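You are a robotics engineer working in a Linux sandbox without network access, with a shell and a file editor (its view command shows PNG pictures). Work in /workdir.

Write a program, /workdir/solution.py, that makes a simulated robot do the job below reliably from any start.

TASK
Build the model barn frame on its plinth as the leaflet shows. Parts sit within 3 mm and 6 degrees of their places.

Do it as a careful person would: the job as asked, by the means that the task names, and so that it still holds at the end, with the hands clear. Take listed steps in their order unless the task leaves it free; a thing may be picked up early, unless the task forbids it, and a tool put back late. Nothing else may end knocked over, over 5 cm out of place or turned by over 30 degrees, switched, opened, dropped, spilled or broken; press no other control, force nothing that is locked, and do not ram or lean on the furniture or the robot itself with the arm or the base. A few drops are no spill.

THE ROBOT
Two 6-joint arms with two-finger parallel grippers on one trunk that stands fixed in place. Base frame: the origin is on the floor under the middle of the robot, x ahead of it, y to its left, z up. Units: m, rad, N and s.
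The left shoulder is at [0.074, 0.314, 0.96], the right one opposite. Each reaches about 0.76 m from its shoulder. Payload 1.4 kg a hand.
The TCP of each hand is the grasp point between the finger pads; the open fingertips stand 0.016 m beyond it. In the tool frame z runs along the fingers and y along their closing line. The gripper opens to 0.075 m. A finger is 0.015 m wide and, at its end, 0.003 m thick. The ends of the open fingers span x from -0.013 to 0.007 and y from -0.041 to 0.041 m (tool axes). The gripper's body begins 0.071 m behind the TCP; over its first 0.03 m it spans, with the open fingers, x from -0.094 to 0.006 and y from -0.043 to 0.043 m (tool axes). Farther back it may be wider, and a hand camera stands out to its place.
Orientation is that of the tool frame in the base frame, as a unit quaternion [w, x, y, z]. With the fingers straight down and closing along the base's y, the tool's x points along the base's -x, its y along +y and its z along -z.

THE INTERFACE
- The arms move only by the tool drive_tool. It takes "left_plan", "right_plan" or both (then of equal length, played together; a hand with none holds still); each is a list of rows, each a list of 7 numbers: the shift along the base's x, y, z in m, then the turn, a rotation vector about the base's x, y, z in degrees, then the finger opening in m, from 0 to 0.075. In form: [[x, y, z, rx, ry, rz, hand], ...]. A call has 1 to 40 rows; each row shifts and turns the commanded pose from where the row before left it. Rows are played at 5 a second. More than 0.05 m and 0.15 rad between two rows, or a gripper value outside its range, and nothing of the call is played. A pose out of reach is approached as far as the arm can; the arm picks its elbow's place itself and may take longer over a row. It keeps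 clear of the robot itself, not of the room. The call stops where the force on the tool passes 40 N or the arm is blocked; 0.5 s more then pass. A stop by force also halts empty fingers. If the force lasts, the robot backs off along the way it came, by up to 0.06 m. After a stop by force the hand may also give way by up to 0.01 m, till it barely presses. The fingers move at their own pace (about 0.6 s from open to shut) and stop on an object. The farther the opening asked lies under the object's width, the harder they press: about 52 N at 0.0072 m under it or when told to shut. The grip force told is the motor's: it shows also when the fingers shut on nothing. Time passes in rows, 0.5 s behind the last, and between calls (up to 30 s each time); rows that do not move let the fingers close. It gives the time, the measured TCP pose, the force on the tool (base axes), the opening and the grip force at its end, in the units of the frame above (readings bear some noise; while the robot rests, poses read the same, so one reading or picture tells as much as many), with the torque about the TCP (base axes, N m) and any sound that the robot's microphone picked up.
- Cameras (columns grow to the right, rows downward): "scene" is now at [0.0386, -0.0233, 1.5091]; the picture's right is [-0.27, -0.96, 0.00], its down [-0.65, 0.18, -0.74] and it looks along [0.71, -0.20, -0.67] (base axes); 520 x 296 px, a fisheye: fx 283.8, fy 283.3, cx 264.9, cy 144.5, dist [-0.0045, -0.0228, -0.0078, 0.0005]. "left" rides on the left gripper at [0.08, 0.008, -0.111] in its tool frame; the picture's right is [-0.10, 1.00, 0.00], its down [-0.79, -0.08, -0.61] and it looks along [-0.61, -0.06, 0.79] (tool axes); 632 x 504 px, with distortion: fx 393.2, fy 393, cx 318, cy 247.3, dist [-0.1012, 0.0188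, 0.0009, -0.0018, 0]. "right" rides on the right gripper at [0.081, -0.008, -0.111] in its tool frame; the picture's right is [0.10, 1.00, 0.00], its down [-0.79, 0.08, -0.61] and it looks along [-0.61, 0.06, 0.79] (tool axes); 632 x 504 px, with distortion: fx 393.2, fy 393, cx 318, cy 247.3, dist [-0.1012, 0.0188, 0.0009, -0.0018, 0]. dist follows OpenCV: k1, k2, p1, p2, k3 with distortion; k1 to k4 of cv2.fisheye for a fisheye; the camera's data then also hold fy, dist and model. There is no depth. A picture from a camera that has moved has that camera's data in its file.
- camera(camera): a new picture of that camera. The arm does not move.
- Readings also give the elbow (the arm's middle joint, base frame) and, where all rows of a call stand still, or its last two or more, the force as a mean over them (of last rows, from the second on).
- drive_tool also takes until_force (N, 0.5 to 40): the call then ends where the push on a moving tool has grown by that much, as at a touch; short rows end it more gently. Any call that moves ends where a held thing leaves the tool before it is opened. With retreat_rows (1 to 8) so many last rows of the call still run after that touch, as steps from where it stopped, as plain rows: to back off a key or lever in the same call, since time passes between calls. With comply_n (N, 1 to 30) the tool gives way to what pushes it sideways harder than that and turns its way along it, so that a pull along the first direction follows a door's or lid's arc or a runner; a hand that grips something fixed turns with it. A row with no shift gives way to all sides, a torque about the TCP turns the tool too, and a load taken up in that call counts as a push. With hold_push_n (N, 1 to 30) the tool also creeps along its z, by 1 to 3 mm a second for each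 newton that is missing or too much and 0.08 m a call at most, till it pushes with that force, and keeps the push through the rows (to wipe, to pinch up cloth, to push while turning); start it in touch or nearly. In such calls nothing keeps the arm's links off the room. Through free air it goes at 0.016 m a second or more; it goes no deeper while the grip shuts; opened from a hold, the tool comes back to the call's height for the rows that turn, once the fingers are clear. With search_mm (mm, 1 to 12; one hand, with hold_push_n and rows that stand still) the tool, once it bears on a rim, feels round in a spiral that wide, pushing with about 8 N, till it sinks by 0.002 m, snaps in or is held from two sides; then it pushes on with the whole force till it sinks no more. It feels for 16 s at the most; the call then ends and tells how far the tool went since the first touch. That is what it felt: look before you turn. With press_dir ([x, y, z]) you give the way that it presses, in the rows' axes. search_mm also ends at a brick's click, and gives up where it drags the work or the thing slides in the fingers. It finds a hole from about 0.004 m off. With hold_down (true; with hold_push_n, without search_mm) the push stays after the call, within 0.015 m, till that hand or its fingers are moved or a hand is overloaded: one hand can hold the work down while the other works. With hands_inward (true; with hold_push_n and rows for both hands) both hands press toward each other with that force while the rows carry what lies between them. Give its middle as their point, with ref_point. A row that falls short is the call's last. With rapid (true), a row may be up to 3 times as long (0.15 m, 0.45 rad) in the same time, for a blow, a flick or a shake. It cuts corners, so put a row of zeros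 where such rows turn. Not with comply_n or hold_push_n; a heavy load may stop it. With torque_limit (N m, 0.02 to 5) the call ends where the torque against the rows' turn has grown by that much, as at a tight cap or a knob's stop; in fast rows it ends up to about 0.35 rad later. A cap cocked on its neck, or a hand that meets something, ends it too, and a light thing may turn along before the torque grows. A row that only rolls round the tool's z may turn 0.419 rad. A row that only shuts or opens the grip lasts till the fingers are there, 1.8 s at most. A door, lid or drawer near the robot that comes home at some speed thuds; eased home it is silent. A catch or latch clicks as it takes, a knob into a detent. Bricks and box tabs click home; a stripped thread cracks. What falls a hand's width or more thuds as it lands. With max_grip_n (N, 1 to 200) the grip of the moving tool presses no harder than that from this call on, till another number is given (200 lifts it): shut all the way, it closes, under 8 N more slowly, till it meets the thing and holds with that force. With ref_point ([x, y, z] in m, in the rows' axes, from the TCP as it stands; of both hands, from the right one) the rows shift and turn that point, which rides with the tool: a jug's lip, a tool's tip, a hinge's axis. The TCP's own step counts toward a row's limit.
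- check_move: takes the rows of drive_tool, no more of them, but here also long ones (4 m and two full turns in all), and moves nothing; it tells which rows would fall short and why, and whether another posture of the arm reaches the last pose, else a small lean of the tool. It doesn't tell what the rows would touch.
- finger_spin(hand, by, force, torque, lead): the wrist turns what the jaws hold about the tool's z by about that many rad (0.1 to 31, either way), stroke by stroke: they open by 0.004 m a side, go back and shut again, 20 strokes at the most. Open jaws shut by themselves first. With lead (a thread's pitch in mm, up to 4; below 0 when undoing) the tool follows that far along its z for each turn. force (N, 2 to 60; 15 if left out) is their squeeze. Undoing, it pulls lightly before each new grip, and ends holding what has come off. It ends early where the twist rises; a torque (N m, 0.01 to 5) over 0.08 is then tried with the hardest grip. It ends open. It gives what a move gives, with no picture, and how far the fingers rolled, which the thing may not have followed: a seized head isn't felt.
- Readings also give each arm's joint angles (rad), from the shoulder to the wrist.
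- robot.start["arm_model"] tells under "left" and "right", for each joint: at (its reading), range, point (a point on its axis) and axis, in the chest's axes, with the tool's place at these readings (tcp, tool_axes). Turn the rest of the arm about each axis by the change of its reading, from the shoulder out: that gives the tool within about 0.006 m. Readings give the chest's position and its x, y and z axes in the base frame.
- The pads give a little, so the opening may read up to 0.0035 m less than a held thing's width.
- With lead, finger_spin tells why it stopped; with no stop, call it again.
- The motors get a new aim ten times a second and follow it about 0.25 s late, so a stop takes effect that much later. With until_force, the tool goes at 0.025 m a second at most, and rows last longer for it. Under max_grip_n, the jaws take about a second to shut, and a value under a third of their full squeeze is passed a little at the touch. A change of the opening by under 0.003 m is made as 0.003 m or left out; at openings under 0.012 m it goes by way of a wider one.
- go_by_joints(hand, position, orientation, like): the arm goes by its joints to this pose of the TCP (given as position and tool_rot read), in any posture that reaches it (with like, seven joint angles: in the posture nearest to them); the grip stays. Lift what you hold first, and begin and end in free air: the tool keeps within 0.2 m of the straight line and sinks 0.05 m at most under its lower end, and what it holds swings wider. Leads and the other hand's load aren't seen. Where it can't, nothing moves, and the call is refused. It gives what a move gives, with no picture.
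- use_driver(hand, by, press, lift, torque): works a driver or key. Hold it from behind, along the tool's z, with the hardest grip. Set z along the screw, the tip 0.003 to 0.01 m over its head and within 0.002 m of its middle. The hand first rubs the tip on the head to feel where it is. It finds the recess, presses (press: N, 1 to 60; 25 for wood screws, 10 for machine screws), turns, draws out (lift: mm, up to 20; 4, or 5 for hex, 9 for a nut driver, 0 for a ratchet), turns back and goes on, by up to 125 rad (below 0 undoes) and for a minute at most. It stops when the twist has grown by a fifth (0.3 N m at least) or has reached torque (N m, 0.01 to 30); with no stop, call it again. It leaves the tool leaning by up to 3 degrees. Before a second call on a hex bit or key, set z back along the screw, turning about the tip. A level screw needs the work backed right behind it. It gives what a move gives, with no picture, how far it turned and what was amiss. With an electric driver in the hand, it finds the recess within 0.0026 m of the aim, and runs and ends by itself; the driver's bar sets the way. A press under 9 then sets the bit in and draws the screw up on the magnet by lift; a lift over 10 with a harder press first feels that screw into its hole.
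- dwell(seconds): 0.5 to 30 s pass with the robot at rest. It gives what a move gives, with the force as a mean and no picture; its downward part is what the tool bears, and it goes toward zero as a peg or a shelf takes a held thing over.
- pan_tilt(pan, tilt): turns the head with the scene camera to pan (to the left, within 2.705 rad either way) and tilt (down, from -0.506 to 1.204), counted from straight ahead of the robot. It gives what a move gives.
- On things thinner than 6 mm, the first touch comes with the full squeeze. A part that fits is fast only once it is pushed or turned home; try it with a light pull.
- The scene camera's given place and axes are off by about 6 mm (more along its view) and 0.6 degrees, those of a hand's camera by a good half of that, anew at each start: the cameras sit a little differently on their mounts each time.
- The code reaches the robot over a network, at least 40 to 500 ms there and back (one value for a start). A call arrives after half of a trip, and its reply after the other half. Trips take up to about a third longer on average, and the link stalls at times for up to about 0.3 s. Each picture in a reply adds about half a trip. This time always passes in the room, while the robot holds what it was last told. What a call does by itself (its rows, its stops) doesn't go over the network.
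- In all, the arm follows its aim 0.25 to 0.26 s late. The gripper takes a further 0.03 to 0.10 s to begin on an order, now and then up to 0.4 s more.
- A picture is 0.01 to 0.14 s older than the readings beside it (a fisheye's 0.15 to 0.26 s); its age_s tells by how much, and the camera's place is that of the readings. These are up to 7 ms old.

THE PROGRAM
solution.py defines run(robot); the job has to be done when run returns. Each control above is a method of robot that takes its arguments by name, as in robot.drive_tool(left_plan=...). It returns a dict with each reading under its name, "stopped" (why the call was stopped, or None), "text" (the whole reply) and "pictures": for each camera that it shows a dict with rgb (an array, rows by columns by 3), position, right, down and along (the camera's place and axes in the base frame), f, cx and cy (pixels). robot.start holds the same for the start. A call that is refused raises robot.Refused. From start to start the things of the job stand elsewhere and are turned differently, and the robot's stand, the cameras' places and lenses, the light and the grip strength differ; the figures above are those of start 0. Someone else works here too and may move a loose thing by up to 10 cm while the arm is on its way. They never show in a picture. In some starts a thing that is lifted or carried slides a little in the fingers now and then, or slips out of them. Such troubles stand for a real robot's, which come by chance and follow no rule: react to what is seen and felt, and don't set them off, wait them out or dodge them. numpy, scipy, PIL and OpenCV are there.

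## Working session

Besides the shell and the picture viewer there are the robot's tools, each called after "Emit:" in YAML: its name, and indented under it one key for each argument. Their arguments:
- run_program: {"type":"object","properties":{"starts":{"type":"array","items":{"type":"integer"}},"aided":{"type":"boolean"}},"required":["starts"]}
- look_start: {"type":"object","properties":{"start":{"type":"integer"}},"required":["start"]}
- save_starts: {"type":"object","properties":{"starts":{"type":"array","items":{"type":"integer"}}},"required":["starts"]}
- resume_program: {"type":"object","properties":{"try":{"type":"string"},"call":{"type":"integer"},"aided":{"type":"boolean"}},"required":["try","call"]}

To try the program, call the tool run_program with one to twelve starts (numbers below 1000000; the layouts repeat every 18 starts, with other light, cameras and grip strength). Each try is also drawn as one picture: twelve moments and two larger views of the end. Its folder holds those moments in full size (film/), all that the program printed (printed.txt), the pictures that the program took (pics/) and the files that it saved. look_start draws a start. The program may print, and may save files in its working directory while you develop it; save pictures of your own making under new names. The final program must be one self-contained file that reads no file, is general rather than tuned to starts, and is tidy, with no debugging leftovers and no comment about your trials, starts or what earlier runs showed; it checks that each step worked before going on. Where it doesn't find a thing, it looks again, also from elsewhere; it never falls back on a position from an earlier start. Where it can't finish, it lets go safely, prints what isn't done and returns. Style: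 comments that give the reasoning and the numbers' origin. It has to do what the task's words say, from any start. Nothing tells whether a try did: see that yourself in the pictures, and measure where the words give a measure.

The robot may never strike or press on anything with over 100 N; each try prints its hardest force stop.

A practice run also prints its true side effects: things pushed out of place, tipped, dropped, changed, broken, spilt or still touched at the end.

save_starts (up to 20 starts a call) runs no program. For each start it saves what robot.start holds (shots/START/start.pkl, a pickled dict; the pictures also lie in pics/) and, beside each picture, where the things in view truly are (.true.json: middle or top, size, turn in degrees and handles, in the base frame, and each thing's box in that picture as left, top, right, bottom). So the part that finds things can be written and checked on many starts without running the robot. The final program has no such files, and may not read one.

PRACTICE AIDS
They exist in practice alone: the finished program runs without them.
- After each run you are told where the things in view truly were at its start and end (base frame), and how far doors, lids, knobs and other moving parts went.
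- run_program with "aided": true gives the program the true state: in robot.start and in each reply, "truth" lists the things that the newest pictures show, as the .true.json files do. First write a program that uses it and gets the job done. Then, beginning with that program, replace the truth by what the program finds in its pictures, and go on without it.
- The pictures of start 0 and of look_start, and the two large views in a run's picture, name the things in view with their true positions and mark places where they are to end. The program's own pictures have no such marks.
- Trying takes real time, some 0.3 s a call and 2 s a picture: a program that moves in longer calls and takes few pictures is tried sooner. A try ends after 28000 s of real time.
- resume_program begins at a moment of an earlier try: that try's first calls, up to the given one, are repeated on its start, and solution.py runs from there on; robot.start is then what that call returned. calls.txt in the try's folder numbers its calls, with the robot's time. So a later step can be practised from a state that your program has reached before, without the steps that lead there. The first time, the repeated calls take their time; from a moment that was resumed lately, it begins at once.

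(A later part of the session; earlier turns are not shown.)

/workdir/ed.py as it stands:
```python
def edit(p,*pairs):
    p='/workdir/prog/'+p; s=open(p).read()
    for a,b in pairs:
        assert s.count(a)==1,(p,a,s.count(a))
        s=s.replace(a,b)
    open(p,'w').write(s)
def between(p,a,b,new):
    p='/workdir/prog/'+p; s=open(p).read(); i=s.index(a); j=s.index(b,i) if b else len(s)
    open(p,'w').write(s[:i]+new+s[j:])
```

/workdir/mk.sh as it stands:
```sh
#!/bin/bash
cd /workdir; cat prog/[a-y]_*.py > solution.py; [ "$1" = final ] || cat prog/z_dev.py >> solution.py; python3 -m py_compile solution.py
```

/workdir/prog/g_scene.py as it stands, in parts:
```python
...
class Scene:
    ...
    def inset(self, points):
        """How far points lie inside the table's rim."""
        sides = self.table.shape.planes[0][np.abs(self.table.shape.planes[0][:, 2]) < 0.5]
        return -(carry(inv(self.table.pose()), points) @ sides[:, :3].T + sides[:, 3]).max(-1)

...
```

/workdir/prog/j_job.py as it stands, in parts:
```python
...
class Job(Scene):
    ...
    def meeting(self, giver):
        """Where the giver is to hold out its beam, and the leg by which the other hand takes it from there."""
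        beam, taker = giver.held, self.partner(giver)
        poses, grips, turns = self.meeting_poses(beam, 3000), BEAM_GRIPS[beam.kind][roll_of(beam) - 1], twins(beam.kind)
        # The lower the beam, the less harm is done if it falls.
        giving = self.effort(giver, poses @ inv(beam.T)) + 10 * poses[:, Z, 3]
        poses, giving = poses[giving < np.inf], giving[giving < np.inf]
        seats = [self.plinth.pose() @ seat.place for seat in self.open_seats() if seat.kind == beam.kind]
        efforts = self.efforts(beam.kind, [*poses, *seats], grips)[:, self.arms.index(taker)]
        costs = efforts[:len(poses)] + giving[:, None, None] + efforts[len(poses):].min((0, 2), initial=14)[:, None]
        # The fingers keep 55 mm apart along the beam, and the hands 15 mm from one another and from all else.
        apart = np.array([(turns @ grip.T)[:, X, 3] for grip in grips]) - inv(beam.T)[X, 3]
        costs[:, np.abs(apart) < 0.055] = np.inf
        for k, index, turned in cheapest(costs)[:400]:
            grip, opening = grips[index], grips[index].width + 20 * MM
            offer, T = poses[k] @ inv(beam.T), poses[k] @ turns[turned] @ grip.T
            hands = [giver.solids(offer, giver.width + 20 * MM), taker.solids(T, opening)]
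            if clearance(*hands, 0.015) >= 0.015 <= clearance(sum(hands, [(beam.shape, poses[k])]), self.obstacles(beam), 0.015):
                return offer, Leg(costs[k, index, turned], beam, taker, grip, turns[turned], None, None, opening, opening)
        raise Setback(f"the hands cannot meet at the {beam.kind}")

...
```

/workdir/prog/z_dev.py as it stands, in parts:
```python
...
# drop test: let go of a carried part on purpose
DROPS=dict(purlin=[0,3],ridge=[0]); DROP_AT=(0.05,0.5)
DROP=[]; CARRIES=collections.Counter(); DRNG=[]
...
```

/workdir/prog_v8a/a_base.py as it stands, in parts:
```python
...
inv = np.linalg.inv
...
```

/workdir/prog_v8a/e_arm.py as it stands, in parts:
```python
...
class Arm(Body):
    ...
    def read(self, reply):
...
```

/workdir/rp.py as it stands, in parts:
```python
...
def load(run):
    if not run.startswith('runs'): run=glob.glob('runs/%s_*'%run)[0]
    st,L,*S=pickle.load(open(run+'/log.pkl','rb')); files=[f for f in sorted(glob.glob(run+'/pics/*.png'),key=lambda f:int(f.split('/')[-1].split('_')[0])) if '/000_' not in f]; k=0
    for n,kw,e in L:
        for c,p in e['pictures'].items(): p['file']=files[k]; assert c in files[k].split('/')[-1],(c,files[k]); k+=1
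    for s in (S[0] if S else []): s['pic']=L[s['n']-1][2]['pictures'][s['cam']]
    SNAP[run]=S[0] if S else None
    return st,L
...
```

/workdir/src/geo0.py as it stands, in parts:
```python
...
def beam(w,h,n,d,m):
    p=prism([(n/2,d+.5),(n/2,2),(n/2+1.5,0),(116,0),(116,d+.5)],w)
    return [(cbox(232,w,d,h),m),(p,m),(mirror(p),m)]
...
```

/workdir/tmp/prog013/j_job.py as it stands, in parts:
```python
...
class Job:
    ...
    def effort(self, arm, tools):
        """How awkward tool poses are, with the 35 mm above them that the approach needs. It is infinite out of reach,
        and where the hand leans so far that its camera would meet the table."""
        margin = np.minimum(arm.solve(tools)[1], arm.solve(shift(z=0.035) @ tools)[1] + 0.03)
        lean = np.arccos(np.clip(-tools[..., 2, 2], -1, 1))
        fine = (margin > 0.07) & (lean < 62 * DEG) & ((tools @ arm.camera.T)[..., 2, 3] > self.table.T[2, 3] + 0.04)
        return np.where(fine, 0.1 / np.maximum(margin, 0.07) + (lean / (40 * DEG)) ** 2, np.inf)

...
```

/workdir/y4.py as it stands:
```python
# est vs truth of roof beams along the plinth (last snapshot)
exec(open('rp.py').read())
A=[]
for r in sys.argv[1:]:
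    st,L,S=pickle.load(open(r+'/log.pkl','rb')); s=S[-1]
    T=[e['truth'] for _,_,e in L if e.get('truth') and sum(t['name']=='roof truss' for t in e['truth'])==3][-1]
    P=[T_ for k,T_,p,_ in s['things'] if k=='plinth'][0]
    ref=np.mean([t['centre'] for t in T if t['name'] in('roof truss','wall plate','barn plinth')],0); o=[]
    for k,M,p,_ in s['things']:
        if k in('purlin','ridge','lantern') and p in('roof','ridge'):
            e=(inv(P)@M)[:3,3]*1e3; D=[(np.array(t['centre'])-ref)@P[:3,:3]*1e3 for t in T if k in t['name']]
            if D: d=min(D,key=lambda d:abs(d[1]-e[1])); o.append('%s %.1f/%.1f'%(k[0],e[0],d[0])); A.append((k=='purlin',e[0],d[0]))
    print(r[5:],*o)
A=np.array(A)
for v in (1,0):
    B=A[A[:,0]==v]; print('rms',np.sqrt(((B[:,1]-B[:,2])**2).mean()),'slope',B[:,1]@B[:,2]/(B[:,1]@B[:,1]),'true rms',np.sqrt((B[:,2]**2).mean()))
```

Emit:
run_program:
  starts: [218,208,301,302]
  aided: true

```text
start 218: the program ran to its end; ended at 1526 s after 555 calls; force stops 0; side effects: none; picture: runs/024_start218/film.png
truly, at the start (base frame, m): barn plinth middle [0.612, 0.113, 0.755], turned -84.0 degrees; barn post middle [0.445, 0.422, 0.805], turned -91.0 degrees; barn post middle [0.444, 0.367, 0.805], turned -91.0 degrees; barn post middle [0.443, 0.312, 0.805], turned -91.0 degrees; barn post middle [0.493, 0.421, 0.805], turned -91.0 degrees; barn post middle [0.492, 0.366, 0.805], turned -91.0 degrees; barn post middle [0.491, 0.311, 0.805], turned -91.0 degrees; wall plate middle [0.53, -0.066, 0.762], turned -3.0 degrees; wall plate middle [0.527, -0.11, 0.762], turned -3.0 degrees; roof truss middle [0.556, 0.365, 0.782], turned -91.0 degrees; roof truss middle [0.611, 0.363, 0.782], turned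 -91.0 degrees; roof truss middle [0.666, 0.362, 0.782], turned -91.0 degrees; roof purlin middle [0.496, -0.137, 0.765], turned -3.0 degrees; roof purlin middle [0.522, -0.191, 0.765], turned -3.0 degrees; ridge beam middle [0.52, -0.232, 0.768], turned -3.0 degrees; roof lantern middle [0.552, -0.341, 0.754], turned -5.0 degrees
truly, at the end (base frame, m): barn plinth middle [0.441, 0.11, 0.755], turned -92.0 degrees; barn post middle [0.492, 0.204, 0.811], turned 88.0 degrees; barn post middle [0.486, 0.012, 0.811], turned -92.0 degrees; barn post middle [0.396, 0.207, 0.811], turned -91.0 degrees; barn post middle [0.393, 0.111, 0.811], turned -92.0 degrees; barn post middle [0.39, 0.015, 0.811], turned -92.0 degrees; wall plate middle [0.489, 0.108, 0.855], turned -91.0 degrees; wall plate middle [0.393, 0.111, 0.855], turned 89.0 degrees; roof truss middle [0.439, 0.014, 0.894], turned 178.0 degrees; roof truss middle [0.441, 0.11, 0.894], turned 178.0 degrees; roof truss middle [0.444, 0.206, 0.894], turned 179.0 degrees; roof purlin middle [0.479, 0.109, 0.902], turned -91.0 degrees; roof purlin middle [0.403, 0.109, 0.902], turned -92.0 degrees; ridge beam middle [0.441, 0.109, 0.931], turned 88.0 degrees; roof lantern middle [0.442, 0.109, 0.957], turned 88.0 degrees; post and truss board middle [0.556, 0.365, 0.752], turned -91.0 degrees
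!DROP 340 purlin 0.28 [560.7 -90.7 840.7]
!at 342 the purlin has left the fingers
!verified 350 purlin [541.3 -41.2 767.2] yaw 34 up [-0.1 -0.1 -1. ] (3.5s)
MEET right [ 446.2 -139.9  871.5] yaw 12 up [ 0.  -0.7 -0.7] taker grip x 28 pitch 10 cost 26.8 (0.8
MEET left [ 433.9 -205.1  852.6] yaw -167 up [-0.  -0.7  0.7] taker grip x 59 pitch 40 cost 20.5 (0.
!DROP 467 ridge 0.25 [ 552.7 -121.3  854.4]
!SOUND 468 ['heard: thud']
!at 469 the ridge has left the fingers
!verified 477 ridge [ 576.4 -160.8  763.3] yaw -9 up [0. 1. 0.] (3.7s)
MEET right [266.2  79.9 932.7] yaw 139 up [0.  0.7 0.7] taker grip x 62 pitch 20 cost 17.7 (0.3s)
The frame is built.
calls 555 pics 198 legs 21 cpu 148

start 208: the program ran to its end; ended at 1317 s after 585 calls; force stops 0; side effects: none; picture: runs/024_start208/film.png
truly, at the start (base frame, m): barn plinth middle [0.592, 0.012, 0.755], turned -105.0 degrees; barn post middle [0.428, 0.315, 0.805], turned -90.0 degrees; barn post middle [0.428, 0.26, 0.805], turned -90.0 degrees; barn post middle [0.428, 0.205, 0.805], turned -90.0 degrees; barn post middle [0.476, 0.315, 0.805], turned -90.0 degrees; barn post middle [0.476, 0.26, 0.805], turned -90.0 degrees; barn post middle [0.476, 0.205, 0.805], turned -90.0 degrees; wall plate middle [0.54, -0.164, 0.762], turned 0.0 degrees; wall plate middle [0.54, -0.208, 0.762], turned 0.0 degrees; roof truss middle [0.54, 0.26, 0.782], turned -90.0 degrees; roof truss middle [0.595, 0.26, 0.782], turned -90.0 degrees; roof truss middle [0.65, 0.26, 0.782], turned -90.0 degrees; roof purlin middle [0.54, -0.25, 0.765], turned 0.0 degrees; roof purlin middle [0.54, -0.29, 0.765], turned 0.0 degrees; ridge beam middle [0.589, -0.352, 0.759], turned 180.0 degrees;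 roof lantern middle [0.565, -0.398, 0.772], turned -127.0 degrees
truly, at the end (base frame, m): barn plinth middle [0.443, -0.009, 0.755], turned -90.0 degrees; barn post middle [0.49, -0.105, 0.811], turned -91.0 degrees; barn post middle [0.491, -0.009, 0.811], turned -91.0 degrees; barn post middle [0.394, -0.104, 0.811], turned 180.0 degrees; barn post middle [0.492, 0.087, 0.811], turned -90.0 degrees; barn post middle [0.395, -0.008, 0.811], turned -90.0 degrees; barn post middle [0.396, 0.088, 0.811], turned -90.0 degrees; wall plate middle [0.395, -0.008, 0.855], turned 90.0 degrees; wall plate middle [0.491, -0.009, 0.855], turned 89.0 degrees; roof truss middle [0.442, -0.105, 0.894], turned 179.0 degrees; roof truss middle [0.443, -0.009, 0.894], turned 180.0 degrees; roof truss middle [0.444, 0.088, 0.894], turned 179.0 degrees; roof purlin middle [0.481, -0.009, 0.902], turned 89.0 degrees; roof purlin middle [0.405, -0.008, 0.902], turned 90.0 degrees; ridge beam middle [0.443, -0.008, 0.931], turned 89.0 degrees; roof lantern middle [0.443, -0.008, 0.957], turned -90.0 degrees
!DROP 362 purlin 0.07 [ 540.3 -293.6  828.7]
!at 364 the purlin has left the fingers
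!verified 374 purlin [ 545.6 -292.3  756.2] yaw 1 up [0.  0.1 1. ] (5.9s)
!DROP 473 ridge 0.22 [ 587.  -281.6  852.9]
!at 475 the ridge has left the fingers
!verified 483 ridge [ 576.6 -251.5  778.2] yaw -170 up [-0. -0. -1.] (3.1s)
MEET right [251.4 -52.7 949.3] yaw 24 up [ 0.  -0.7 -0.7] taker grip x 33 pitch -20 cost 27.6 (1.1s)
MEET left [333.4 239.3 894.7] yaw 48 up [-0.   0.7  0.7] taker grip x -41 pitch 40 cost 16.4 (0.3s)
The frame is built.
calls 585 pics 211 legs 20 cpu 128

start 301: the program ran to its end; ended at 1255 s after 540 calls; force stops 0; side effects: none; picture: runs/024_start301/film.png
truly, at the start (base frame, m): barn plinth middle [0.471, 0.072, 0.755], turned -90.0 degrees; barn post middle [0.343, 0.36, 0.805], turned -91.0 degrees; barn post middle [0.342, 0.305, 0.805], turned -91.0 degrees; barn post middle [0.341, 0.25, 0.805], turned -91.0 degrees; barn post middle [0.391, 0.359, 0.805], turned -91.0 degrees; barn post middle [0.39, 0.304, 0.805], turned -91.0 degrees; barn post middle [0.389, 0.249, 0.805], turned -91.0 degrees; wall plate middle [0.44, -0.114, 0.762], turned 0.0 degrees; wall plate middle [0.44, -0.158, 0.762], turned 0.0 degrees; roof truss middle [0.454, 0.303, 0.782], turned -91.0 degrees; roof truss middle [0.509, 0.302, 0.782], turned -91.0 degrees; roof truss middle [0.564, 0.301, 0.782], turned -91.0 degrees; roof purlin middle [0.44, -0.2, 0.765], turned 0.0 degrees; roof purlin middle [0.44, -0.24, 0.765], turned 0.0 degrees; ridge beam middle [0.44, -0.281, 0.768], turned 0.0 degrees; roof lantern middle [0.262, -0.359, 0.754], turned 113.0 degrees
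truly, at the end (base frame, m): barn plinth middle [0.334, 0.056, 0.755], turned -90.0 degrees; barn post middle [0.382, 0.056, 0.811], turned 90.0 degrees; barn post middle [0.381, -0.04, 0.811], turned 179.0 degrees; barn post middle [0.285, -0.04, 0.811], turned 0.0 degrees; barn post middle [0.286, 0.152, 0.811], turned 90.0 degrees; barn post middle [0.383, 0.152, 0.811], turned 89.0 degrees; barn post middle [0.286, 0.056, 0.811], turned 0.0 degrees; wall plate middle [0.286, 0.056, 0.855], turned 90.0 degrees; wall plate middle [0.382, 0.055, 0.855], turned 90.0 degrees; roof truss middle [0.333, -0.04, 0.894], turned 180.0 degrees; roof truss middle [0.334, 0.056, 0.894], turned 180.0 degrees; roof truss middle [0.334, 0.153, 0.894], turned 180.0 degrees; roof purlin middle [0.296, 0.058, 0.902], turned 90.0 degrees; roof purlin middle [0.372, 0.055, 0.902], turned 90.0 degrees; ridge beam middle [0.334, 0.057, 0.931], turned 90.0 degrees; roof lantern middle [0.334, 0.057, 0.957], turned -90.0 degrees
!DROP 357 purlin 0.46 [440.2 -72.  908.1]
!SOUND 358 ['heard: thud']
!at 359 the purlin has left the fingers
!verified 371 purlin [ 441.9 -242.6  756.7] yaw -0 up [-0. -0.  1.] (4.1s)
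!verified 377 purlin [444.5 -83.7 755.5] yaw 48 up [-0.1  1.  -0.1] (3.2s)
MEET right [302.2  32.7 958.3] yaw 161 up [-0.   0.7  0.7] taker grip x 30 pitch 0 cost 14.7 (0.2s)
!DROP 453 ridge 0.40 [ 452.1 -151.2  894.8]
!SOUND 454 ['heard: thud']
!at 455 the ridge has left the fingers
!verified 463 ridge [ 452.6 -153.1  756.1] yaw 36 up [0. 0. 1.] (3.7s)
The frame is built.
calls 540 pics 200 legs 20 cpu 136

start 302: the program ran to its end; ended at 1326 s after 554 calls; force stops 0; side effects: none; picture: runs/024_start302/film.png
truly, at the start (base frame, m): barn plinth middle [0.471, 0.12, 0.755], turned -84.0 degrees; barn post middle [0.328, 0.415, 0.805], turned -90.0 degrees; barn post middle [0.328, 0.36, 0.805], turned -90.0 degrees; barn post middle [0.328, 0.305, 0.805], turned -90.0 degrees; barn post middle [0.376, 0.415, 0.805], turned -90.0 degrees; barn post middle [0.376, 0.36, 0.805], turned -90.0 degrees; barn post middle [0.376, 0.305, 0.805], turned -90.0 degrees; wall plate middle [0.44, -0.064, 0.762], turned 0.0 degrees; wall plate middle [0.44, -0.108, 0.762], turned 0.0 degrees; roof truss middle [0.44, 0.36, 0.782], turned -90.0 degrees; roof truss middle [0.495, 0.36, 0.782], turned -90.0 degrees; roof truss middle [0.55, 0.36, 0.782], turned -90.0 degrees; roof purlin middle [0.44, -0.15, 0.765], turned 0.0 degrees; roof purlin middle [0.44, -0.19, 0.765], turned 0.0 degrees; ridge beam middle [0.44, -0.231, 0.768], turned 0.0 degrees; roof lantern middle [0.491, -0.283, 0.772], turned -153.0 degrees
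truly, at the end (base frame, m): barn plinth middle [0.334, 0.094, 0.755], turned -91.0 degrees; barn post middle [0.284, -0.001, 0.811], turned 179.0 degrees; barn post middle [0.382, 0.093, 0.811], turned 89.0 degrees; barn post middle [0.381, -0.003, 0.811], turned -91.0 degrees; barn post middle [0.288, 0.191, 0.811], turned 89.0 degrees; barn post middle [0.286, 0.095, 0.811], turned 89.0 degrees; barn post middle [0.384, 0.189, 0.811], turned 89.0 degrees; wall plate middle [0.287, 0.095, 0.855], turned 89.0 degrees; wall plate middle [0.382, 0.092, 0.855], turned 89.0 degrees; roof truss middle [0.333, -0.002, 0.894], turned 179.0 degrees; roof truss middle [0.335, 0.094, 0.894], turned 179.0 degrees; roof truss middle [0.336, 0.19, 0.894], turned 179.0 degrees; roof purlin middle [0.372, 0.093, 0.902], turned 89.0 degrees; roof purlin middle [0.296, 0.096, 0.902], turned 89.0 degrees; ridge beam middle [0.335, 0.094, 0.931], turned -91.0 degrees; roof lantern middle [0.334, 0.094, 0.957], turned -91.0 degrees
!verified 112 purlin [ 440.  -199.3  756.7] yaw 2 up [-0.1  0.3  1. ] (1.1s)
!verified 264 purlin [ 436.8 -196.4  754.9] yaw 1 up [-0.1  0.3  1. ] (0.9s)
!DROP 323 purlin 0.41 [453.6 -51.6 875.5]
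!SOUND 324 ['heard: thud']
!at 325 the purlin has left the fingers
!verified 337 purlin [ 440.8 -148.8  757.1] yaw -180 up [0. 0. 1.] (4.6s)
!verified 343 purlin [452.5 -51.3 755.1] yaw 44 up [-0.1 -1.   0.1] (3.2s)
MEET right [ 372.2 -182.7  861.6] yaw 11 up [-0.  -0.7  0.7] taker grip x 30 pitch 0 cost 13.2 (0.3s
!DROP 435 ridge 0.39 [455.8 -59.1 896.4]
!SOUND 436 ['heard: thud']
!at 437 the ridge has left the fingers
!verified 446 ridge [451.7 -51.2 754.4] yaw -109 up [ 0.  1. -0.] (3.2s)
!at 447 there is no free path
MEET right [ 415.  -173.5  878.7] yaw 35 up [ 0.  -0.7  0.7] taker grip x 28 pitch 10 cost 13.5 (0.6
The frame is built.
calls 554 pics 202 legs 22 cpu 147
```

```bash
cd /workdir; cat tr.py; python tr.py runs/024_*; cat > z7.py <<'E'
exec(open('rp.py').read())
for r in sys.argv[1:]:
    st,L=load(r); last={}
    for n,k,e in L[-60:]:
        for i,t in enumerate([t for t in e.get('truth') or [] if t['name'] in('roof purlin','ridge beam','wall plate','roof lantern')]): last[t['name'],i]=t['tilt']
    print(r,sorted({(k[0],v) for k,v in last.items()}))
E
python z7.py runs/024_*; grep -A14 MEET runs/024_start301/log.txt | cut -c1-180; grep -B12 -A3 "no free path" runs/024_start302/log.txt | cut -c1-200
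```

```text
# true errors on the plinth from the last truth of aided runs
import sys,glob,pickle,numpy as np
np.set_printoptions(suppress=True,precision=1,linewidth=200)
NOM={'barn post':[(x,y,71.5) for x in(-96,0,96) for y in(-48,48)],'wall plate':[(0,-48,115),(0,48,115)],'roof truss':[(x,0,154.5) for x in(-96,0,96)],'roof purlin':[(0,-38,162),(0,38,162)],'ridge beam':[(0,0,191)],'roof lantern':[(0,0,217.5)]}
for r in sys.argv[1:]:
    L=pickle.load(open(r+'/log.pkl','rb'))[1]; T=[e['truth'] for _,_,e in L if e.get('truth') and any(t['name']=='barn plinth' for t in e['truth'])][-1]
    p=[t for t in T if t['name']=='barn plinth'][0]; a=np.radians(p['yaw']); R=np.array([[np.cos(a),np.sin(a),0],[-np.sin(a),np.cos(a),0],[0,0,1]]); print(r)
    for n,N in NOM.items():
        o=[]
        for t in T:
            if t['name']==n:
                c=R@(np.array(t['centre'])-[*p['centre'][:2],.74])*1e3; d=c-N; o.append(str(d[np.linalg.norm(d,axis=1).argmin()])+'t%d'%t['tilt'])
        print('  ',n,*o)
runs/024_start208
   barn post [ 0.  -1.  -0.5]t0 [ 0.  -0.  -0.5]t0 [-1.  -1.  -0.5]t0 [ 0.   1.  -0.5]t0 [-1.   0.  -0.5]t0 [-1.   1.  -0.5]t0
   wall plate [-1.  0. -0.]t0 [ 0. -0. -0.]t0
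   roof truss [ 0.  -1.  -0.5]t0 [ 0.   0.  -0.5]t0 [-1.   1.  -0.5]t0
   roof purlin [ 0. -0.  0.]t0 [-1.  0.  0.]t0
   ridge beam [-1.  0.  0.]t0
   roof lantern [-1.   0.  -0.5]t0
runs/024_start218
   barn post [ 0.3 -0.3 -0.5]t0 [ 0.3  0.  -0.5]t0 [ 0.4  0.4 -0.5]t0 [ 0.6 -0.4 -0.5]t0 [ 0.7 -0.  -0.5]t0 [ 0.7  0.3 -0.5]t0
   wall plate [ 0.3  0.  -0. ]t0 [ 0.7 -0.  -0. ]t0
   roof truss [ 0.   1.4 -0.5]t0 [ 0.   0.  -0.5]t0 [-0.  -0.4 -0.5]t0
   roof purlin [-0.3  0.   0. ]t0 [2.3 0.1 0. ]t0
   ridge beam [1. 0. 0.]t0
   roof lantern [ 1.   1.  -0.5]t0
runs/024_start301
   barn post [ 0.  -0.  -0.5]t0 [ 0.  -1.  -0.5]t0 [ 0.  -1.  -0.5]t0 [ 0.  -0.  -0.5]t0 [ 0.   1.  -0.5]t0 [-0.  -0.  -0.5]t0
   wall plate [-0. -0. -0.]t0 [ 1. -0. -0.]t0
   roof truss [ 0.  -1.  -0.5]t0 [ 0.   0.  -0.5]t0 [-1.   0.  -0.5]t0
   roof purlin [-2. -0.  0.]t0 [ 1. -0.  0.]t0
   ridge beam [-1.  0.  0.]t0
   roof lantern [-1.   0.  -0.5]t0
runs/024_start302
   barn post [-0.1 -0.3 -0.5]t0 [ 0.2  0.  -0.5]t0 [ 0.2  0.7 -0.5]t0 [-0.2  0.3 -0.5]t0 [-0.2 -0.  -0.5]t0 [ 0.1  0.3 -0.5]t0
   wall plate [-0.2  1.  -0. ]t0 [ 1.2  0.  -0. ]t0
   roof truss [ 0.   0.7 -0.5]t0 [-0.   1.  -0.5]t0 [-0.   0.3 -0.5]t0
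   roof purlin [0.3 0.  0. ]t0 [-1.3 -0.   0. ]t0
   ridge beam [-0.  1.  0.]t0
   roof lantern [ 0.   0.  -0.5]t0
runs/024_start208 [('ridge beam', 0), ('roof lantern', 0), ('roof purlin', 0), ('wall plate', 0)]
runs/024_start218 [('ridge beam', 0), ('roof lantern', 0), ('roof purlin', 0), ('wall plate', 0)]
runs/024_start301 [('ridge beam', 0), ('roof lantern', 0), ('roof purlin', 0), ('wall plate', 0)]
runs/024_start302 [('ridge beam', 0), ('roof lantern', 0), ('roof purlin', 0), ('wall plate', 0)]
MEET right [302.2  32.7 958.3] yaw 161 up [-0.   0.7  0.7] taker grip x 30 pitch 0 cost 14.7 (0.2s)
412 r  hand_ d[2.8 0.2 1. ] low 
414 l  reach d[ 0.9  2.5 -1.3] err[12.9 42.2 42.9][0.4 0.1 0.3] purlin:147/0.75 low purl:254/0.24
417 l  reach d[-0.3  0.6  0.3] err[ 3.6 13.7 15.4][-0.6 -0.2 -0.1] purlin:150/0.59 low 
419 l  reach d[ 0.7  0.9 -0.6] err[-1.5  0.6 -1.2][-0.1  0.6 -0.3] purlin:155/0.56 low post:70/0.38
423 l  pick  d[ 0.2  0.6 -1.7] slip[ 0.1 -0.1  0.5][-0.3 -0.2 -0.2] purlin:114/0.70 low lant:188/0.44
LEG purlin left cost 10.4 pitch 1 open -9/16 to [297.8  53.6 893.4] yaw -90 up [0. 0. 1.]  (0.3s)
426 l  put   d[ 0.6 -0.5  0.3] err[-1.8 -3.7 45.8][-0.6  0.5 -0.3] slip[-0.1  0.  -0.2][ 0.2  0.1 -0. ] purlin:113/0.57 low 
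429 l  put   d[-0.5 -0.4 -0.4] err[-1.2 -0.9 11.4][-0.1  0.6 -0.1] slip[-0.1  0.  -0. ][ 0. -0.  0.] purlin:114/0.71 low 
432 l  put   d[0.2 0.3 0.4] err[-0.4  0.4 16.7][-0.  -0.1  0.2] slip[-0.1  0.   0.1][ 0.  -0.1 -0. ] purlin:113/0.79 low 
434 lP put   d[-0.2  0.4  0.4] err[ 0.1 -0.2  0.7][ 1.2 -0.1 -0.2] roof[ 1.8 -0.2  0.1] slip[ 0.2  0.1 -0. ][-0.2  1.   0.2] purlin:116/0.85 low 
436 lP put   d[-0.4  0.1  0.4] err[ 0.1 -0.1  0.7][ 1.1 -0.1 -0.2] roof[ 1.6 -0.2  0.1] slip[0.2 0.1 0. ][-0.2  1.   0.2] purlin:115/0.85 low 
439 l  put   d[-0.1 -0.9  0.4] SET[ 0.3  0.1 -0.1][ 0.  -0.7 -0.2] purlin:152/0.80 low 
441 l  inspe d[-2.2 -2.6  0.3] purlin@-1.2(7) purlin@1.5(28) low post:44/0.44
LEG ridge right cost 11.8 pitch 20 open 16/16 to [335.8  53.5 919.4] yaw 89 up [-0.  0.  1.]  (0.0s)
429 r  reach d[-0.8  0.3 -0.8] err[-1.6  0.5 19. ][0.1 0.1 0. ] ridge:158/0.87 low 
431 r  reach d[-0.2 -0.   0. ] err[ 0.2  0.6 -0.3][0.1 0.1 0. ] ridge:161/0.88 low 
434 r  pick  d[-0.7  0.6 -0.3] slip[ 0.3  0.  -0.5][-0.1  0.1 -0. ] ridge:131/0.78 low 
!DROP 435 ridge 0.39 [455.8 -59.1 896.4]
!SOUND 436 ['heard: thud']
!at 437 Setback: the ridge has left the fingers
444 r  inspe d[0.5 1.  0.7] purlin@-0.4(10) purlin@1.0(0) low 
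guess ridge [454.4 -45.  754.7] yaw -109 up [-0.  1. -0.] (0.9s)
adopt ridge True [451.8 -51.2 754.4] yaw -109 up [-0.  1. -0.] (0.5s)
446 r  inspe d[ 0.3  0.2 -0. ] purlin@-0.4(0) purlin@1.0(26) vr13 low post:43/0.43
!verified 446 ridge [451.7 -51.2 754.4] yaw -109 up [ 0.  1. -0.] (3.2s)
LEG ridge left cost 12.4 pitch 90 open 16/16 to [306.7  -4.1 888.1] yaw -118 up [ 0.  -0.7  0.7]  (0.2s)
!at 447 Setback: there is no free path
LEG ridge right cost 13.5 pitch 90 open 16/16 to [276.1  91.8 964.7] yaw 20 up [ 0.  -0.7  0.7]  (0.4s)
451 r  reach d[ 0.1 -0.2 -0.7] err[-2.4  1.6 54.8][ 0.  -0.3  0.5] ridge:202/0.76 vr27 low 
454 r  reach d[ 0.3 -0.  -0.3] err[ 0.2  0.5 15.5][ 0.1 -0.5 -0.1] ridge:207/0.78 low 
```

```bash
cd /workdir; python y4.py runs/023_* runs/024_* 2>&1 | tail -40; python - <<'E'
exec(open('rp.py').read())
st,L=load('runs/024_start218')
print([(t['name'],t['tilt'],t['centre']) for t in L[349][2]['truth'] if 'purl' in t['name']])
E
grep -n "purlin@" runs/024_start218/log.txt | cut -c1-150; python ov.py runs/024_start301 -c 3 412 414 417 419 423 426
```

```text
023_start104 p 0.6/0.2 p -0.7/-1.2 r 0.6/1.0 l 0.8/1.0
023_start200 p -0.2/-0.0 p 1.5/1.0 r 0.1/-0.5 l 0.6/0.5
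023_start202 p 0.3/0.2 p 0.7/0.1 r 0.5/0.2 l 1.0/0.2
023_start208 p -0.2/-0.4 p -0.6/-0.2
023_start212 p 0.2/-0.2 p 0.9/1.2 r 0.8/0.0 l 0.7/0.0
023_start215 p 0.0/-0.0 p 0.2/0.4 r -0.5/-0.8 l -1.2/-0.7
023_start216 p -0.3/0.4 p -1.0/-1.0 r 0.7/0.7 l 0.2/0.7
023_start218
024_start208 p -0.1/0.0 p 0.3/0.3 r 0.2/0.7 l 0.8/0.7
024_start218 p 0.5/0.2 p -1.0/-1.8 r -0.7/-0.8 l -0.6/-0.8
024_start301 p -1.0/-0.6 p 1.6/1.6 r 0.7/1.0 l 0.5/1.0
024_start302 p -0.4/-0.2 p 1.1/1.5 r 0.6/0.2 l 0.4/0.2
rms 0.3649601917987093 slope 0.9634724191324084 true rms 0.8096197051623544
rms 0.4468306087591172 slope 0.7922075048052765 true rms 0.6725258038641267
[('roof purlin', 0, [0.496, -0.137, 0.765]), ('roof purlin', 174, [0.538, -0.046, 0.759])]
187:422 l  inspe d[0.1 0.3 1.3] purlin@-0.4(11) low 
199:452 l  inspe d[-0.7 -0.3  1.2] purlin@0.2(12) purlin@-0.8(24) low lant:163/0.44
209:475 r  inspe d[-0.2 -0.2 -0.1] purlin@0.4(26) purlin@-0.8(0) low tray:575/0.34
212:477 r  inspe d[ 0.3 -0.8  0.5] purlin@0.4(0) purlin@-0.8(25) vr25 low tray:761/0.32
231:517 l  inspe d[-0.7 -0.9  1.5] purlin@0.4(1) purlin@-1.0(28) ridge@-0.2(41) low tray:409/0.21
232:519 l  inspe d[-0.2  0.9  1. ] purlin@0.5(28) purlin@-1.0(0) ridge@-0.3(57) low 
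243:549 l  inspe d[ 0.4 -0.4  1.1] purlin@0.5(0) purlin@-1.0(20) ridge@-0.4(34) low tray:637/0.35
244:551 l  inspe d[-0.1  0.8  0.9] purlin@0.5(2) purlin@-1.0(5) ridge@-1.1(33) low 
245:554 r  inspe d[ 0.8 -0.9  0.7] purlin@0.5(26) purlin@-1.0(7) ridge@-0.7(48) low 
```

View /workdir/tmp/a.png

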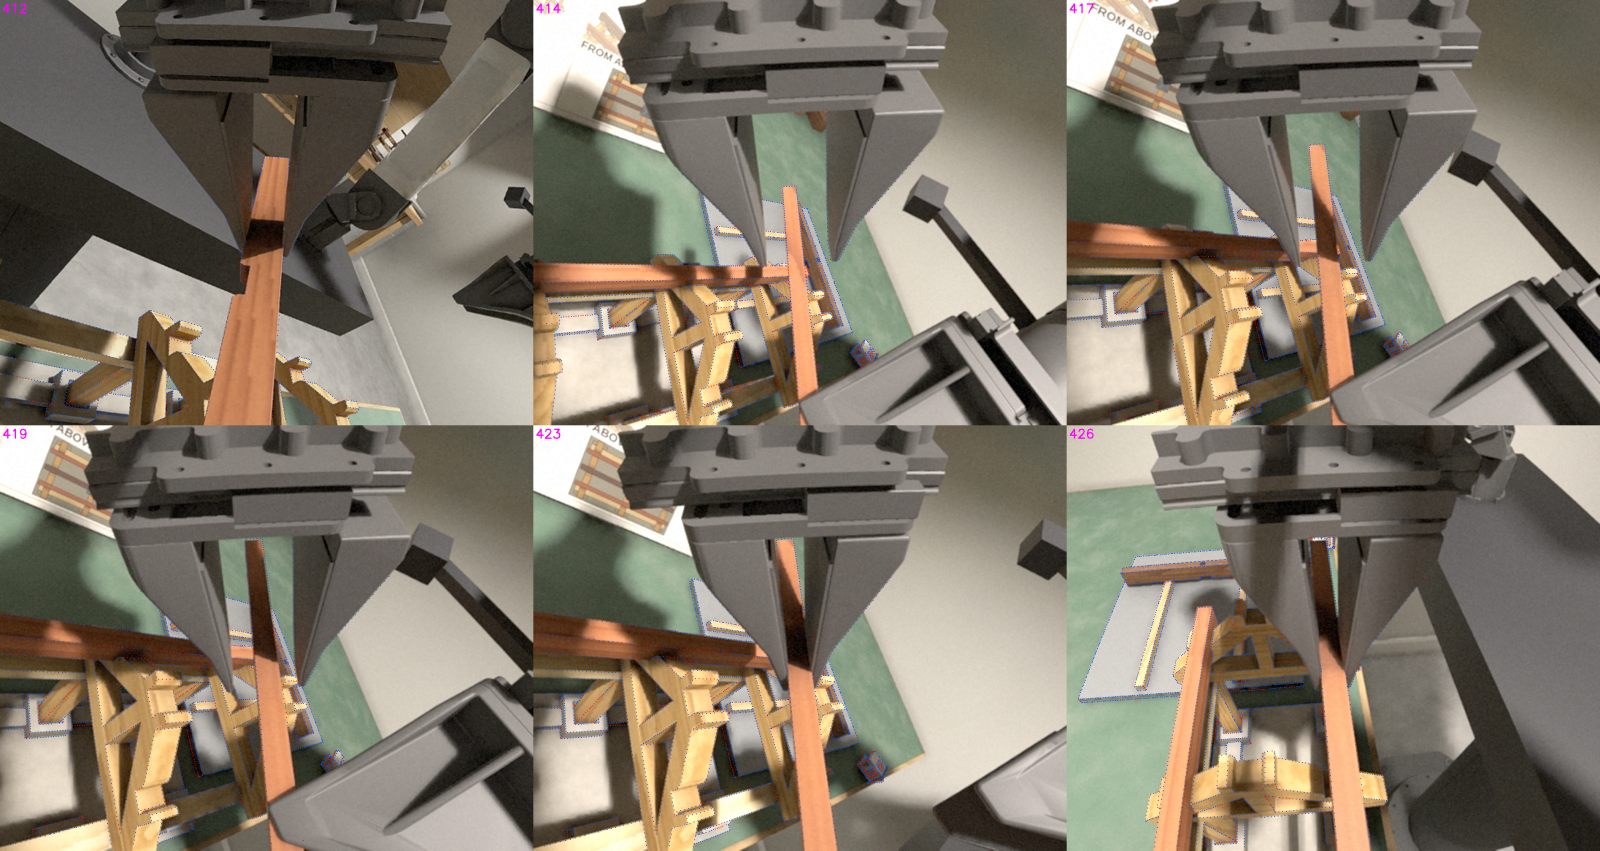

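```bash
cd /workdir; python - <<'E'
exec(open('ed.py').read())
edit('j_job.py',('''        # The lower the beam, the less harm is done if it falls.
        giving = self.effort(giver, poses @ inv(beam.T)) + 10 * poses[:, Z, 3]
''','''        # Should the beam fall, it had better be low and well inside the table's rim.
        giving = self.effort(giver, poses @ inv(beam.T)) + 10 * poses[:, Z, 3] + 5 * (self.inset(poses[:, :3, 3]) < 0.1)
'''))
edit('z_dev.py',("DROPS=dict(purlin=[0,3],ridge=[0]); DROP_AT=(0.05,0.5)","DROPS=dict(post=[2],plate=[0],truss=[1],lantern=[0]); DROP_AT=(0.05,0.95)"))
E
./mk.sh
```

```text
(no output)
```

Emit:
run_program:
  starts: [303,304,305,306,307]
  aided: true

```text
start 303: the program ran to its end; ended at 1899 s after 727 calls; force stops 0; side effects: none; picture: runs/025_start303/film.png
truly, at the start (base frame, m): barn plinth middle [0.508, 0.06, 0.755], turned 172.0 degrees; barn post middle [0.39, 0.365, 0.805], turned -94.0 degrees; barn post middle [0.386, 0.31, 0.805], turned -94.0 degrees; barn post middle [0.381, 0.255, 0.805], turned -94.0 degrees; barn post middle [0.438, 0.362, 0.805], turned -94.0 degrees; barn post middle [0.434, 0.307, 0.805], turned -94.0 degrees; barn post middle [0.429, 0.252, 0.805], turned -94.0 degrees; wall plate middle [0.478, -0.115, 0.762], turned 5.0 degrees; wall plate middle [0.482, -0.159, 0.762], turned 5.0 degrees; roof truss middle [0.497, 0.302, 0.782], turned -94.0 degrees; roof truss middle [0.552, 0.298, 0.782], turned -94.0 degrees; roof truss middle [0.607, 0.294, 0.782], turned -94.0 degrees; roof purlin middle [0.477, -0.19, 0.765], turned -177.0 degrees; roof purlin middle [0.49, -0.24, 0.765], turned 5.0 degrees; ridge beam middle [0.494, -0.281, 0.768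], turned 5.0 degrees; roof lantern middle [0.419, -0.388, 0.754], turned 14.0 degrees
truly, at the end (base frame, m): barn plinth middle [0.395, 0.047, 0.755], turned 90.0 degrees; barn post middle [0.347, 0.143, 0.811], turned 0.0 degrees; barn post middle [0.443, 0.047, 0.811], turned -90.0 degrees; barn post middle [0.442, -0.049, 0.811], turned -91.0 degrees; barn post middle [0.347, 0.047, 0.811], turned -90.0 degrees; barn post middle [0.443, 0.143, 0.811], turned -90.0 degrees; barn post middle [0.346, -0.049, 0.811], turned -90.0 degrees; wall plate middle [0.443, 0.047, 0.855], turned 89.0 degrees; wall plate middle [0.347, 0.047, 0.855], turned 90.0 degrees; roof truss middle [0.394, -0.049, 0.894], turned 180.0 degrees; roof truss middle [0.395, 0.143, 0.894], turned 179.0 degrees; roof truss middle [0.395, 0.047, 0.894], turned 180.0 degrees; roof purlin middle [0.433, 0.047, 0.902], turned -90.0 degrees; roof purlin middle [0.357, 0.047, 0.902], turned 90.0 degrees; ridge beam middle [0.395, 0.048, 0.931], turned 90.0 degrees; roof lantern middle [0.395, 0.048, 0.957], turned 89.0 degrees
!DROP 117 post 0.32 [419.7 305.4 944.4]
!SOUND 118 ['heard: thud']
!at 119 the post has left the fingers
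!verified 127 post [412.2 305.2 777.4] yaw -89 up [ 0.   1.  -0.3] (3.4s)
!DROP 286 plate 0.75 [472.5   2.2 916.2]
!at 288 the plate has left the fingers
!verified 296 plate [485.6 -71.3 760.4] yaw -105 up [0.2 0.1 1. ] (3.8s)
!at 358 the plate is not where it was
!verified 373 plate [498.2 -41.  752. ] yaw 61 up [-0.  1.  0.] (12.4s)
MEET right [415.6 135.2 928.9] yaw 143 up [-0.   0.7  0.7] taker grip x 60 pitch 30 cost 18.0 (0.2s)
!DROP 462 truss 0.19 [548.4 297.2 873.7]
!at 464 the truss has left the fingers
!verified 474 truss [545.7 296.3 759.8] yaw 85 up [0.  1.  0.3] (5.7s)
!at 511 the truss lies otherwise than it seemed
!at 512 no hand can bring a truss to its place
...21
!at 696 the fingers did not get round the lantern
The frame is built.
calls 727 pics 263 legs 27 cpu 168

start 304: the program ran to its end; ended at 523 s after 200 calls; force stops 0; side effects: none; picture: runs/025_start304/film.png
truly, at the start (base frame, m): barn plinth middle [0.494, 0.166, 0.755], turned -98.0 degrees; barn post middle [0.328, 0.465, 0.805], turned -90.0 degrees; barn post middle [0.328, 0.41, 0.805], turned -90.0 degrees; barn post middle [0.328, 0.355, 0.805], turned -90.0 degrees; barn post middle [0.376, 0.465, 0.805], turned -90.0 degrees; barn post middle [0.376, 0.41, 0.805], turned -90.0 degrees; barn post middle [0.376, 0.355, 0.805], turned -90.0 degrees; wall plate middle [0.422, -0.011, 0.762], turned -2.0 degrees; wall plate middle [0.421, -0.055, 0.762], turned -2.0 degrees; roof truss middle [0.44, 0.41, 0.782], turned -90.0 degrees; roof truss middle [0.495, 0.41, 0.782], turned -90.0 degrees; roof truss middle [0.55, 0.41, 0.782], turned -90.0 degrees; roof purlin middle [0.419, -0.097, 0.765], turned -2.0 degrees; roof purlin middle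 [0.418, -0.137, 0.765], turned -2.0 degrees; ridge beam middle [0.436, -0.262, 0.751], turned 178.0 degrees; roof lantern middle [0.477, -0.223, 0.772], turned 144.0 degrees
truly, at the end (base frame, m): barn plinth middle [0.35, 0.164, 0.755], turned -98.0 degrees; barn post middle [0.357, 0.377, 0.755], turned -90.0 degrees; barn post middle [0.397, 0.157, 0.811], turned 82.0 degrees; barn post middle [0.384, 0.061, 0.811], turned 82.0 degrees; barn post middle [0.302, 0.17, 0.812], turned 82.0 degrees; barn post middle [0.289, 0.076, 0.811], turned 82.0 degrees; barn post middle [0.411, 0.252, 0.811], turned -98.0 degrees; wall plate middle [0.422, -0.011, 0.762], turned -2.0 degrees; wall plate middle [0.421, -0.055, 0.762], turned -2.0 degrees; roof truss middle [0.44, 0.41, 0.782], turned -90.0 degrees; roof truss middle [0.495, 0.41, 0.782], turned -90.0 degrees; roof truss middle [0.55, 0.41, 0.782], turned -90.0 degrees; roof purlin middle [0.419, -0.097, 0.765], turned -2.0 degrees; roof purlin middle [0.418, -0.137, 0.765], turned -2.0 degrees; ridge beam middle [0.436, -0.262, 0.751], turned 178.0 degrees; roof lantern middle [0.477, -0.223, 0.772], turned 144.0 degrees
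!DROP 118 post 0.48 [363.1 367.9 956.9]
!SOUND 119 ['heard: thud']
!at 120 the post has left the fingers
!verified 128 post [298.  379.6 752.9] yaw 89 up [-0.  1.  0.] (3.3s)
!at 199 no hand can bring a post to its place
!at 199 no hand can bring a post to its place
!at 199 no hand can bring a post to its place
!at 199 no hand can bring a post to its place
!at 199 no hand can bring a post to its place
!at 199 no hand can bring a post to its place
!at 199 no hand can bring a post to its place
!at 199 no hand can bring a post to its place
!at 199 no hand can bring a post to its place
!at 199 no hand can bring a post to its place
!at 199 no hand can bring a post to its place
...24
!at 199 no hand can bring a post to its place
Not finished: too much has gone wrong. Not in place: 1 x post, 2 x plate, 3 x truss, 2 x purlin, 1 x
calls 200 pics 71 legs 7 cpu 100

start 305: the program ran to its end; ended at 523 s after 186 calls; force stops 0; side effects: none; picture: runs/025_start305/film.png
truly, at the start (base frame, m): barn plinth middle [0.453, 0.13, 0.755], turned 27.0 degrees; barn post middle [0.33, 0.421, 0.805], turned -88.0 degrees; barn post middle [0.332, 0.366, 0.805], turned -88.0 degrees; barn post middle [0.334, 0.311, 0.805], turned -88.0 degrees; barn post middle [0.378, 0.423, 0.805], turned -88.0 degrees; barn post middle [0.38, 0.368, 0.805], turned -88.0 degrees; barn post middle [0.382, 0.313, 0.805], turned -88.0 degrees; wall plate middle [0.464, -0.062, 0.762], turned -6.0 degrees; wall plate middle [0.459, -0.106, 0.762], turned -6.0 degrees; roof truss middle [0.444, 0.37, 0.782], turned -88.0 degrees; roof truss middle [0.499, 0.373, 0.782], turned -88.0 degrees; roof truss middle [0.554, 0.375, 0.782], turned -88.0 degrees; roof purlin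 middle [0.454, -0.148, 0.765], turned -6.0 degrees; roof purlin middle [0.45, -0.188, 0.765], turned -6.0 degrees; ridge beam middle [0.502, -0.24, 0.764], turned 170.0 degrees; roof lantern middle [0.383, -0.283, 0.772], turned -101.0 degrees
truly, at the end (base frame, m): barn plinth middle [0.343, 0.116, 0.755], turned 82.0 degrees; barn post middle [0.305, 0.308, 0.765], turned 2.0 degrees; barn post middle [0.391, 0.11, 0.811], turned 82.0 degrees; barn post middle [0.378, 0.014, 0.811], turned 172.0 degrees; barn post middle [0.296, 0.122, 0.812], turned 82.0 degrees; barn post middle [0.283, 0.027, 0.811], turned 83.0 degrees; barn post middle [0.403, 0.205, 0.811], turned -7.0 degrees; wall plate middle [0.464, -0.062, 0.762], turned -6.0 degrees; wall plate middle [0.459, -0.106, 0.762], turned -6.0 degrees; roof truss middle [0.444, 0.37, 0.782], turned -88.0 degrees; roof truss middle [0.499, 0.373, 0.782], turned -88.0 degrees; roof truss middle [0.554, 0.375, 0.782], turned -88.0 degrees; roof purlin middle [0.454, -0.148, 0.765], turned -6.0 degrees; roof purlin middle [0.45, -0.188, 0.765], turned -6.0 degrees; ridge beam middle [0.502, -0.24, 0.764], turned 170.0 degrees; roof lantern middle [0.383, -0.283, 0.772], turned -101.0 degrees
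!DROP 105 post 0.53 [363.  318.3 959.8]
!SOUND 106 ['heard: thud']
!at 107 the post has left the fingers
!verified 115 post [356.7 318.  788.2] yaw -87 up [ 0.   0.9 -0.4] (3.0s)
!at 185 no hand can bring a post to its place
!at 185 no hand can bring a post to its place
!at 185 no hand can bring a post to its place
!at 185 no hand can bring a post to its place
!at 185 no hand can bring a post to its place
!at 185 no hand can bring a post to its place
!at 185 no hand can bring a post to its place
!at 185 no hand can bring a post to its place
!at 185 no hand can bring a post to its place
!at 185 no hand can bring a post to its place
!at 185 no hand can bring a post to its place
...24
!at 185 no hand can bring a post to its place
Not finished: too much has gone wrong. Not in place: 1 x post, 2 x plate, 3 x truss, 2 x purlin, 1 x
calls 186 pics 63 legs 7 cpu 110

start 306: the program ran to its end; ended at 1111 s after 434 calls; force stops 0; side effects: none; picture: runs/025_start306/film.png
truly, at the start (base frame, m): barn plinth middle [0.561, 0.108, 0.755], turned -97.0 degrees; barn post middle [0.432, 0.42, 0.805], turned -90.0 degrees; barn post middle [0.432, 0.365, 0.805], turned -90.0 degrees; barn post middle [0.432, 0.31, 0.805], turned -90.0 degrees; barn post middle [0.48, 0.42, 0.805], turned -90.0 degrees; barn post middle [0.48, 0.365, 0.805], turned -90.0 degrees; barn post middle [0.48, 0.31, 0.805], turned -90.0 degrees; wall plate middle [0.547, -0.069, 0.762], turned -4.0 degrees; wall plate middle [0.544, -0.112, 0.762], turned -4.0 degrees; roof truss middle [0.544, 0.365, 0.782], turned -90.0 degrees; roof truss middle [0.599, 0.365, 0.782], turned -90.0 degrees; roof truss middle [0.654, 0.364, 0.782], turned -90.0 degrees; roof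 purlin middle [0.542, -0.154, 0.765], turned -4.0 degrees; roof purlin middle [0.539, -0.194, 0.765], turned -4.0 degrees; ridge beam middle [0.537, -0.235, 0.768], turned -4.0 degrees; roof lantern middle [0.405, -0.279, 0.772], turned 14.0 degrees
truly, at the end (base frame, m): barn plinth middle [0.436, 0.11, 0.755], turned -89.0 degrees; barn post middle [0.387, 0.205, 0.811], turned 91.0 degrees; barn post middle [0.484, 0.11, 0.811], turned 91.0 degrees; barn post middle [0.485, 0.014, 0.811], turned -89.0 degrees; barn post middle [0.388, 0.109, 0.811], turned -89.0 degrees; barn post middle [0.482, 0.206, 0.811], turned 91.0 degrees; barn post middle [0.389, 0.013, 0.811], turned -179.0 degrees; wall plate middle [0.484, 0.11, 0.855], turned -89.0 degrees; wall plate middle [0.388, 0.109, 0.855], turned 91.0 degrees; roof truss middle [0.572, 0.364, 0.764], turned -90.0 degrees; roof truss middle [0.438, 0.014, 0.894], turned -179.0 degrees; roof truss middle [0.436, 0.11, 0.894], turned -179.0 degrees; roof purlin middle [0.542, -0.154, 0.765], turned -4.0 degrees; roof purlin middle [0.539, -0.194, 0.765], turned -4.0 degrees; ridge beam middle [0.537, -0.235, 0.768], turned -4.0 degrees; roof lantern middle [0.405, -0.279, 0.772], turned 14.0 degrees
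!DROP 132 post 0.91 [390.4   5.1 888.4]
!at 134 the post has left the fingers
!verified 143 post [390.4   5.  777.5] yaw -175 up [-0.  1. -0.] (3.5s)
!DROP 241 plate 0.12 [ 547.6 -105.2  830. ]
!at 243 the plate has left the fingers
!verified 251 plate [ 549.  -117.3  757.3] yaw 173 up [-0. -0.  1.] (3.2s)
!at 338 the left arm stopped: stopped in row 10 (left hand): the held thing left the tool; the comma
!at 358 the truss cannot be found
!verified 365 truss [539.2 359.9 759.9] yaw 90 up [-0.   1.   0.3] (3.1s)
!DROP 399 truss 0.11 [647.5 348.7 853.2]
!at 401 the truss has left the fingers
!verified 409 truss [646.8 349.3 757.5] yaw -94 up [-0. -0.  1.] (3.3s)
!at 433 no hand can bring a truss to its place
!at 433 no hand can bring a truss to its place
!at 433 no hand can bring a truss to its place
...28
!at 433 no hand can bring a truss to its place
Not finished: too much has gone wrong. Not in place: 1 x truss, 2 x purlin, 1 x ridge, 1 x lantern
calls 434 pics 150 legs 15 cpu 142

start 307: the program ran to its end; ended at 1351 s after 580 calls; force stops 0; side effects: none; picture: runs/025_start307/film.png
truly, at the start (base frame, m): barn plinth middle [0.419, 0.022, 0.755], turned -99.0 degrees; barn post middle [0.278, 0.315, 0.805], turned -90.0 degrees; barn post middle [0.278, 0.26, 0.805], turned -90.0 degrees; barn post middle [0.278, 0.205, 0.805], turned -90.0 degrees; barn post middle [0.326, 0.315, 0.805], turned -90.0 degrees; barn post middle [0.326, 0.26, 0.805], turned -90.0 degrees; barn post middle [0.326, 0.205, 0.805], turned -90.0 degrees; wall plate middle [0.402, -0.168, 0.762], turned 3.0 degrees; wall plate middle [0.404, -0.212, 0.762], turned 3.0 degrees; roof truss middle [0.39, 0.26, 0.782], turned -90.0 degrees; roof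 truss middle [0.445, 0.26, 0.782], turned -90.0 degrees; roof truss middle [0.5, 0.26, 0.782], turned -90.0 degrees; roof purlin middle [0.406, -0.254, 0.765], turned 3.0 degrees; roof purlin middle [0.408, -0.294, 0.765], turned 3.0 degrees; ridge beam middle [0.41, -0.335, 0.768], turned 3.0 degrees; roof lantern middle [0.383, -0.393, 0.772], turned -163.0 degrees
truly, at the end (base frame, m): barn plinth middle [0.321, 0.005, 0.755], turned -99.0 degrees; barn post middle [0.369, -0.002, 0.811], turned 81.0 degrees; barn post middle [0.353, -0.097, 0.811], turned -10.0 degrees; barn post middle [0.29, 0.108, 0.811], turned 81.0 degrees; barn post middle [0.259, -0.082, 0.811], turned 171.0 degrees; barn post middle [0.385, 0.092, 0.811], turned -99.0 degrees; barn post middle [0.274, 0.013, 0.811], turned -99.0 degrees; wall plate middle [0.275, 0.013, 0.855], turned 81.0 degrees; wall plate middle [0.369, -0.002, 0.855], turned 81.0 degrees; roof truss middle [0.306, -0.09, 0.894], turned 170.0 degrees; roof truss middle [0.337, 0.101, 0.894], turned -10.0 degrees; roof truss middle [0.322, 0.006, 0.894], turned 171.0 degrees; roof purlin middle [0.284, 0.012, 0.902], turned 81.0 degrees; roof purlin middle [0.359, -0.001, 0.902], turned 81.0 degrees; ridge beam middle [0.322, 0.005, 0.931], turned 81.0 degrees; roof lantern middle [0.322, 0.005, 0.957], turned -99.0 degrees
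!DROP 105 post 0.73 [283.4   1.7 867.6]
!at 111 the post is not where it was
!at 123 the post is not where it was
!verified 134 post [301.3 473.2 747.4] yaw -5 up [ 0.  1. -0.] (4.1s)
!DROP 253 plate 0.12 [ 410.7 -179.6  811.3]
!at 255 the plate has left the fingers
!verified 263 plate [ 410.7 -187.7  757.3] yaw -2 up [-0.  0.  1.] (3.2s)
!DROP 350 truss 0.30 [445.2 262.8 921.8]
!SOUND 351 ['heard: thud']
!at 352 the truss has left the fingers
!verified 360 truss [436.6 262.3 764.2] yaw -90 up [-0.  1. -0.] (3.3s)
!DROP 537 lantern 0.11 [ 393.6 -356.   820.7]
!at 539 the lantern has left the fingers
!verified 547 lantern [ 388.9 -341.6  761.5] yaw 3 up [-1.  -0.   0.1] (2.9s)
The frame is built.
calls 580 pics 214 legs 22 cpu 140
```

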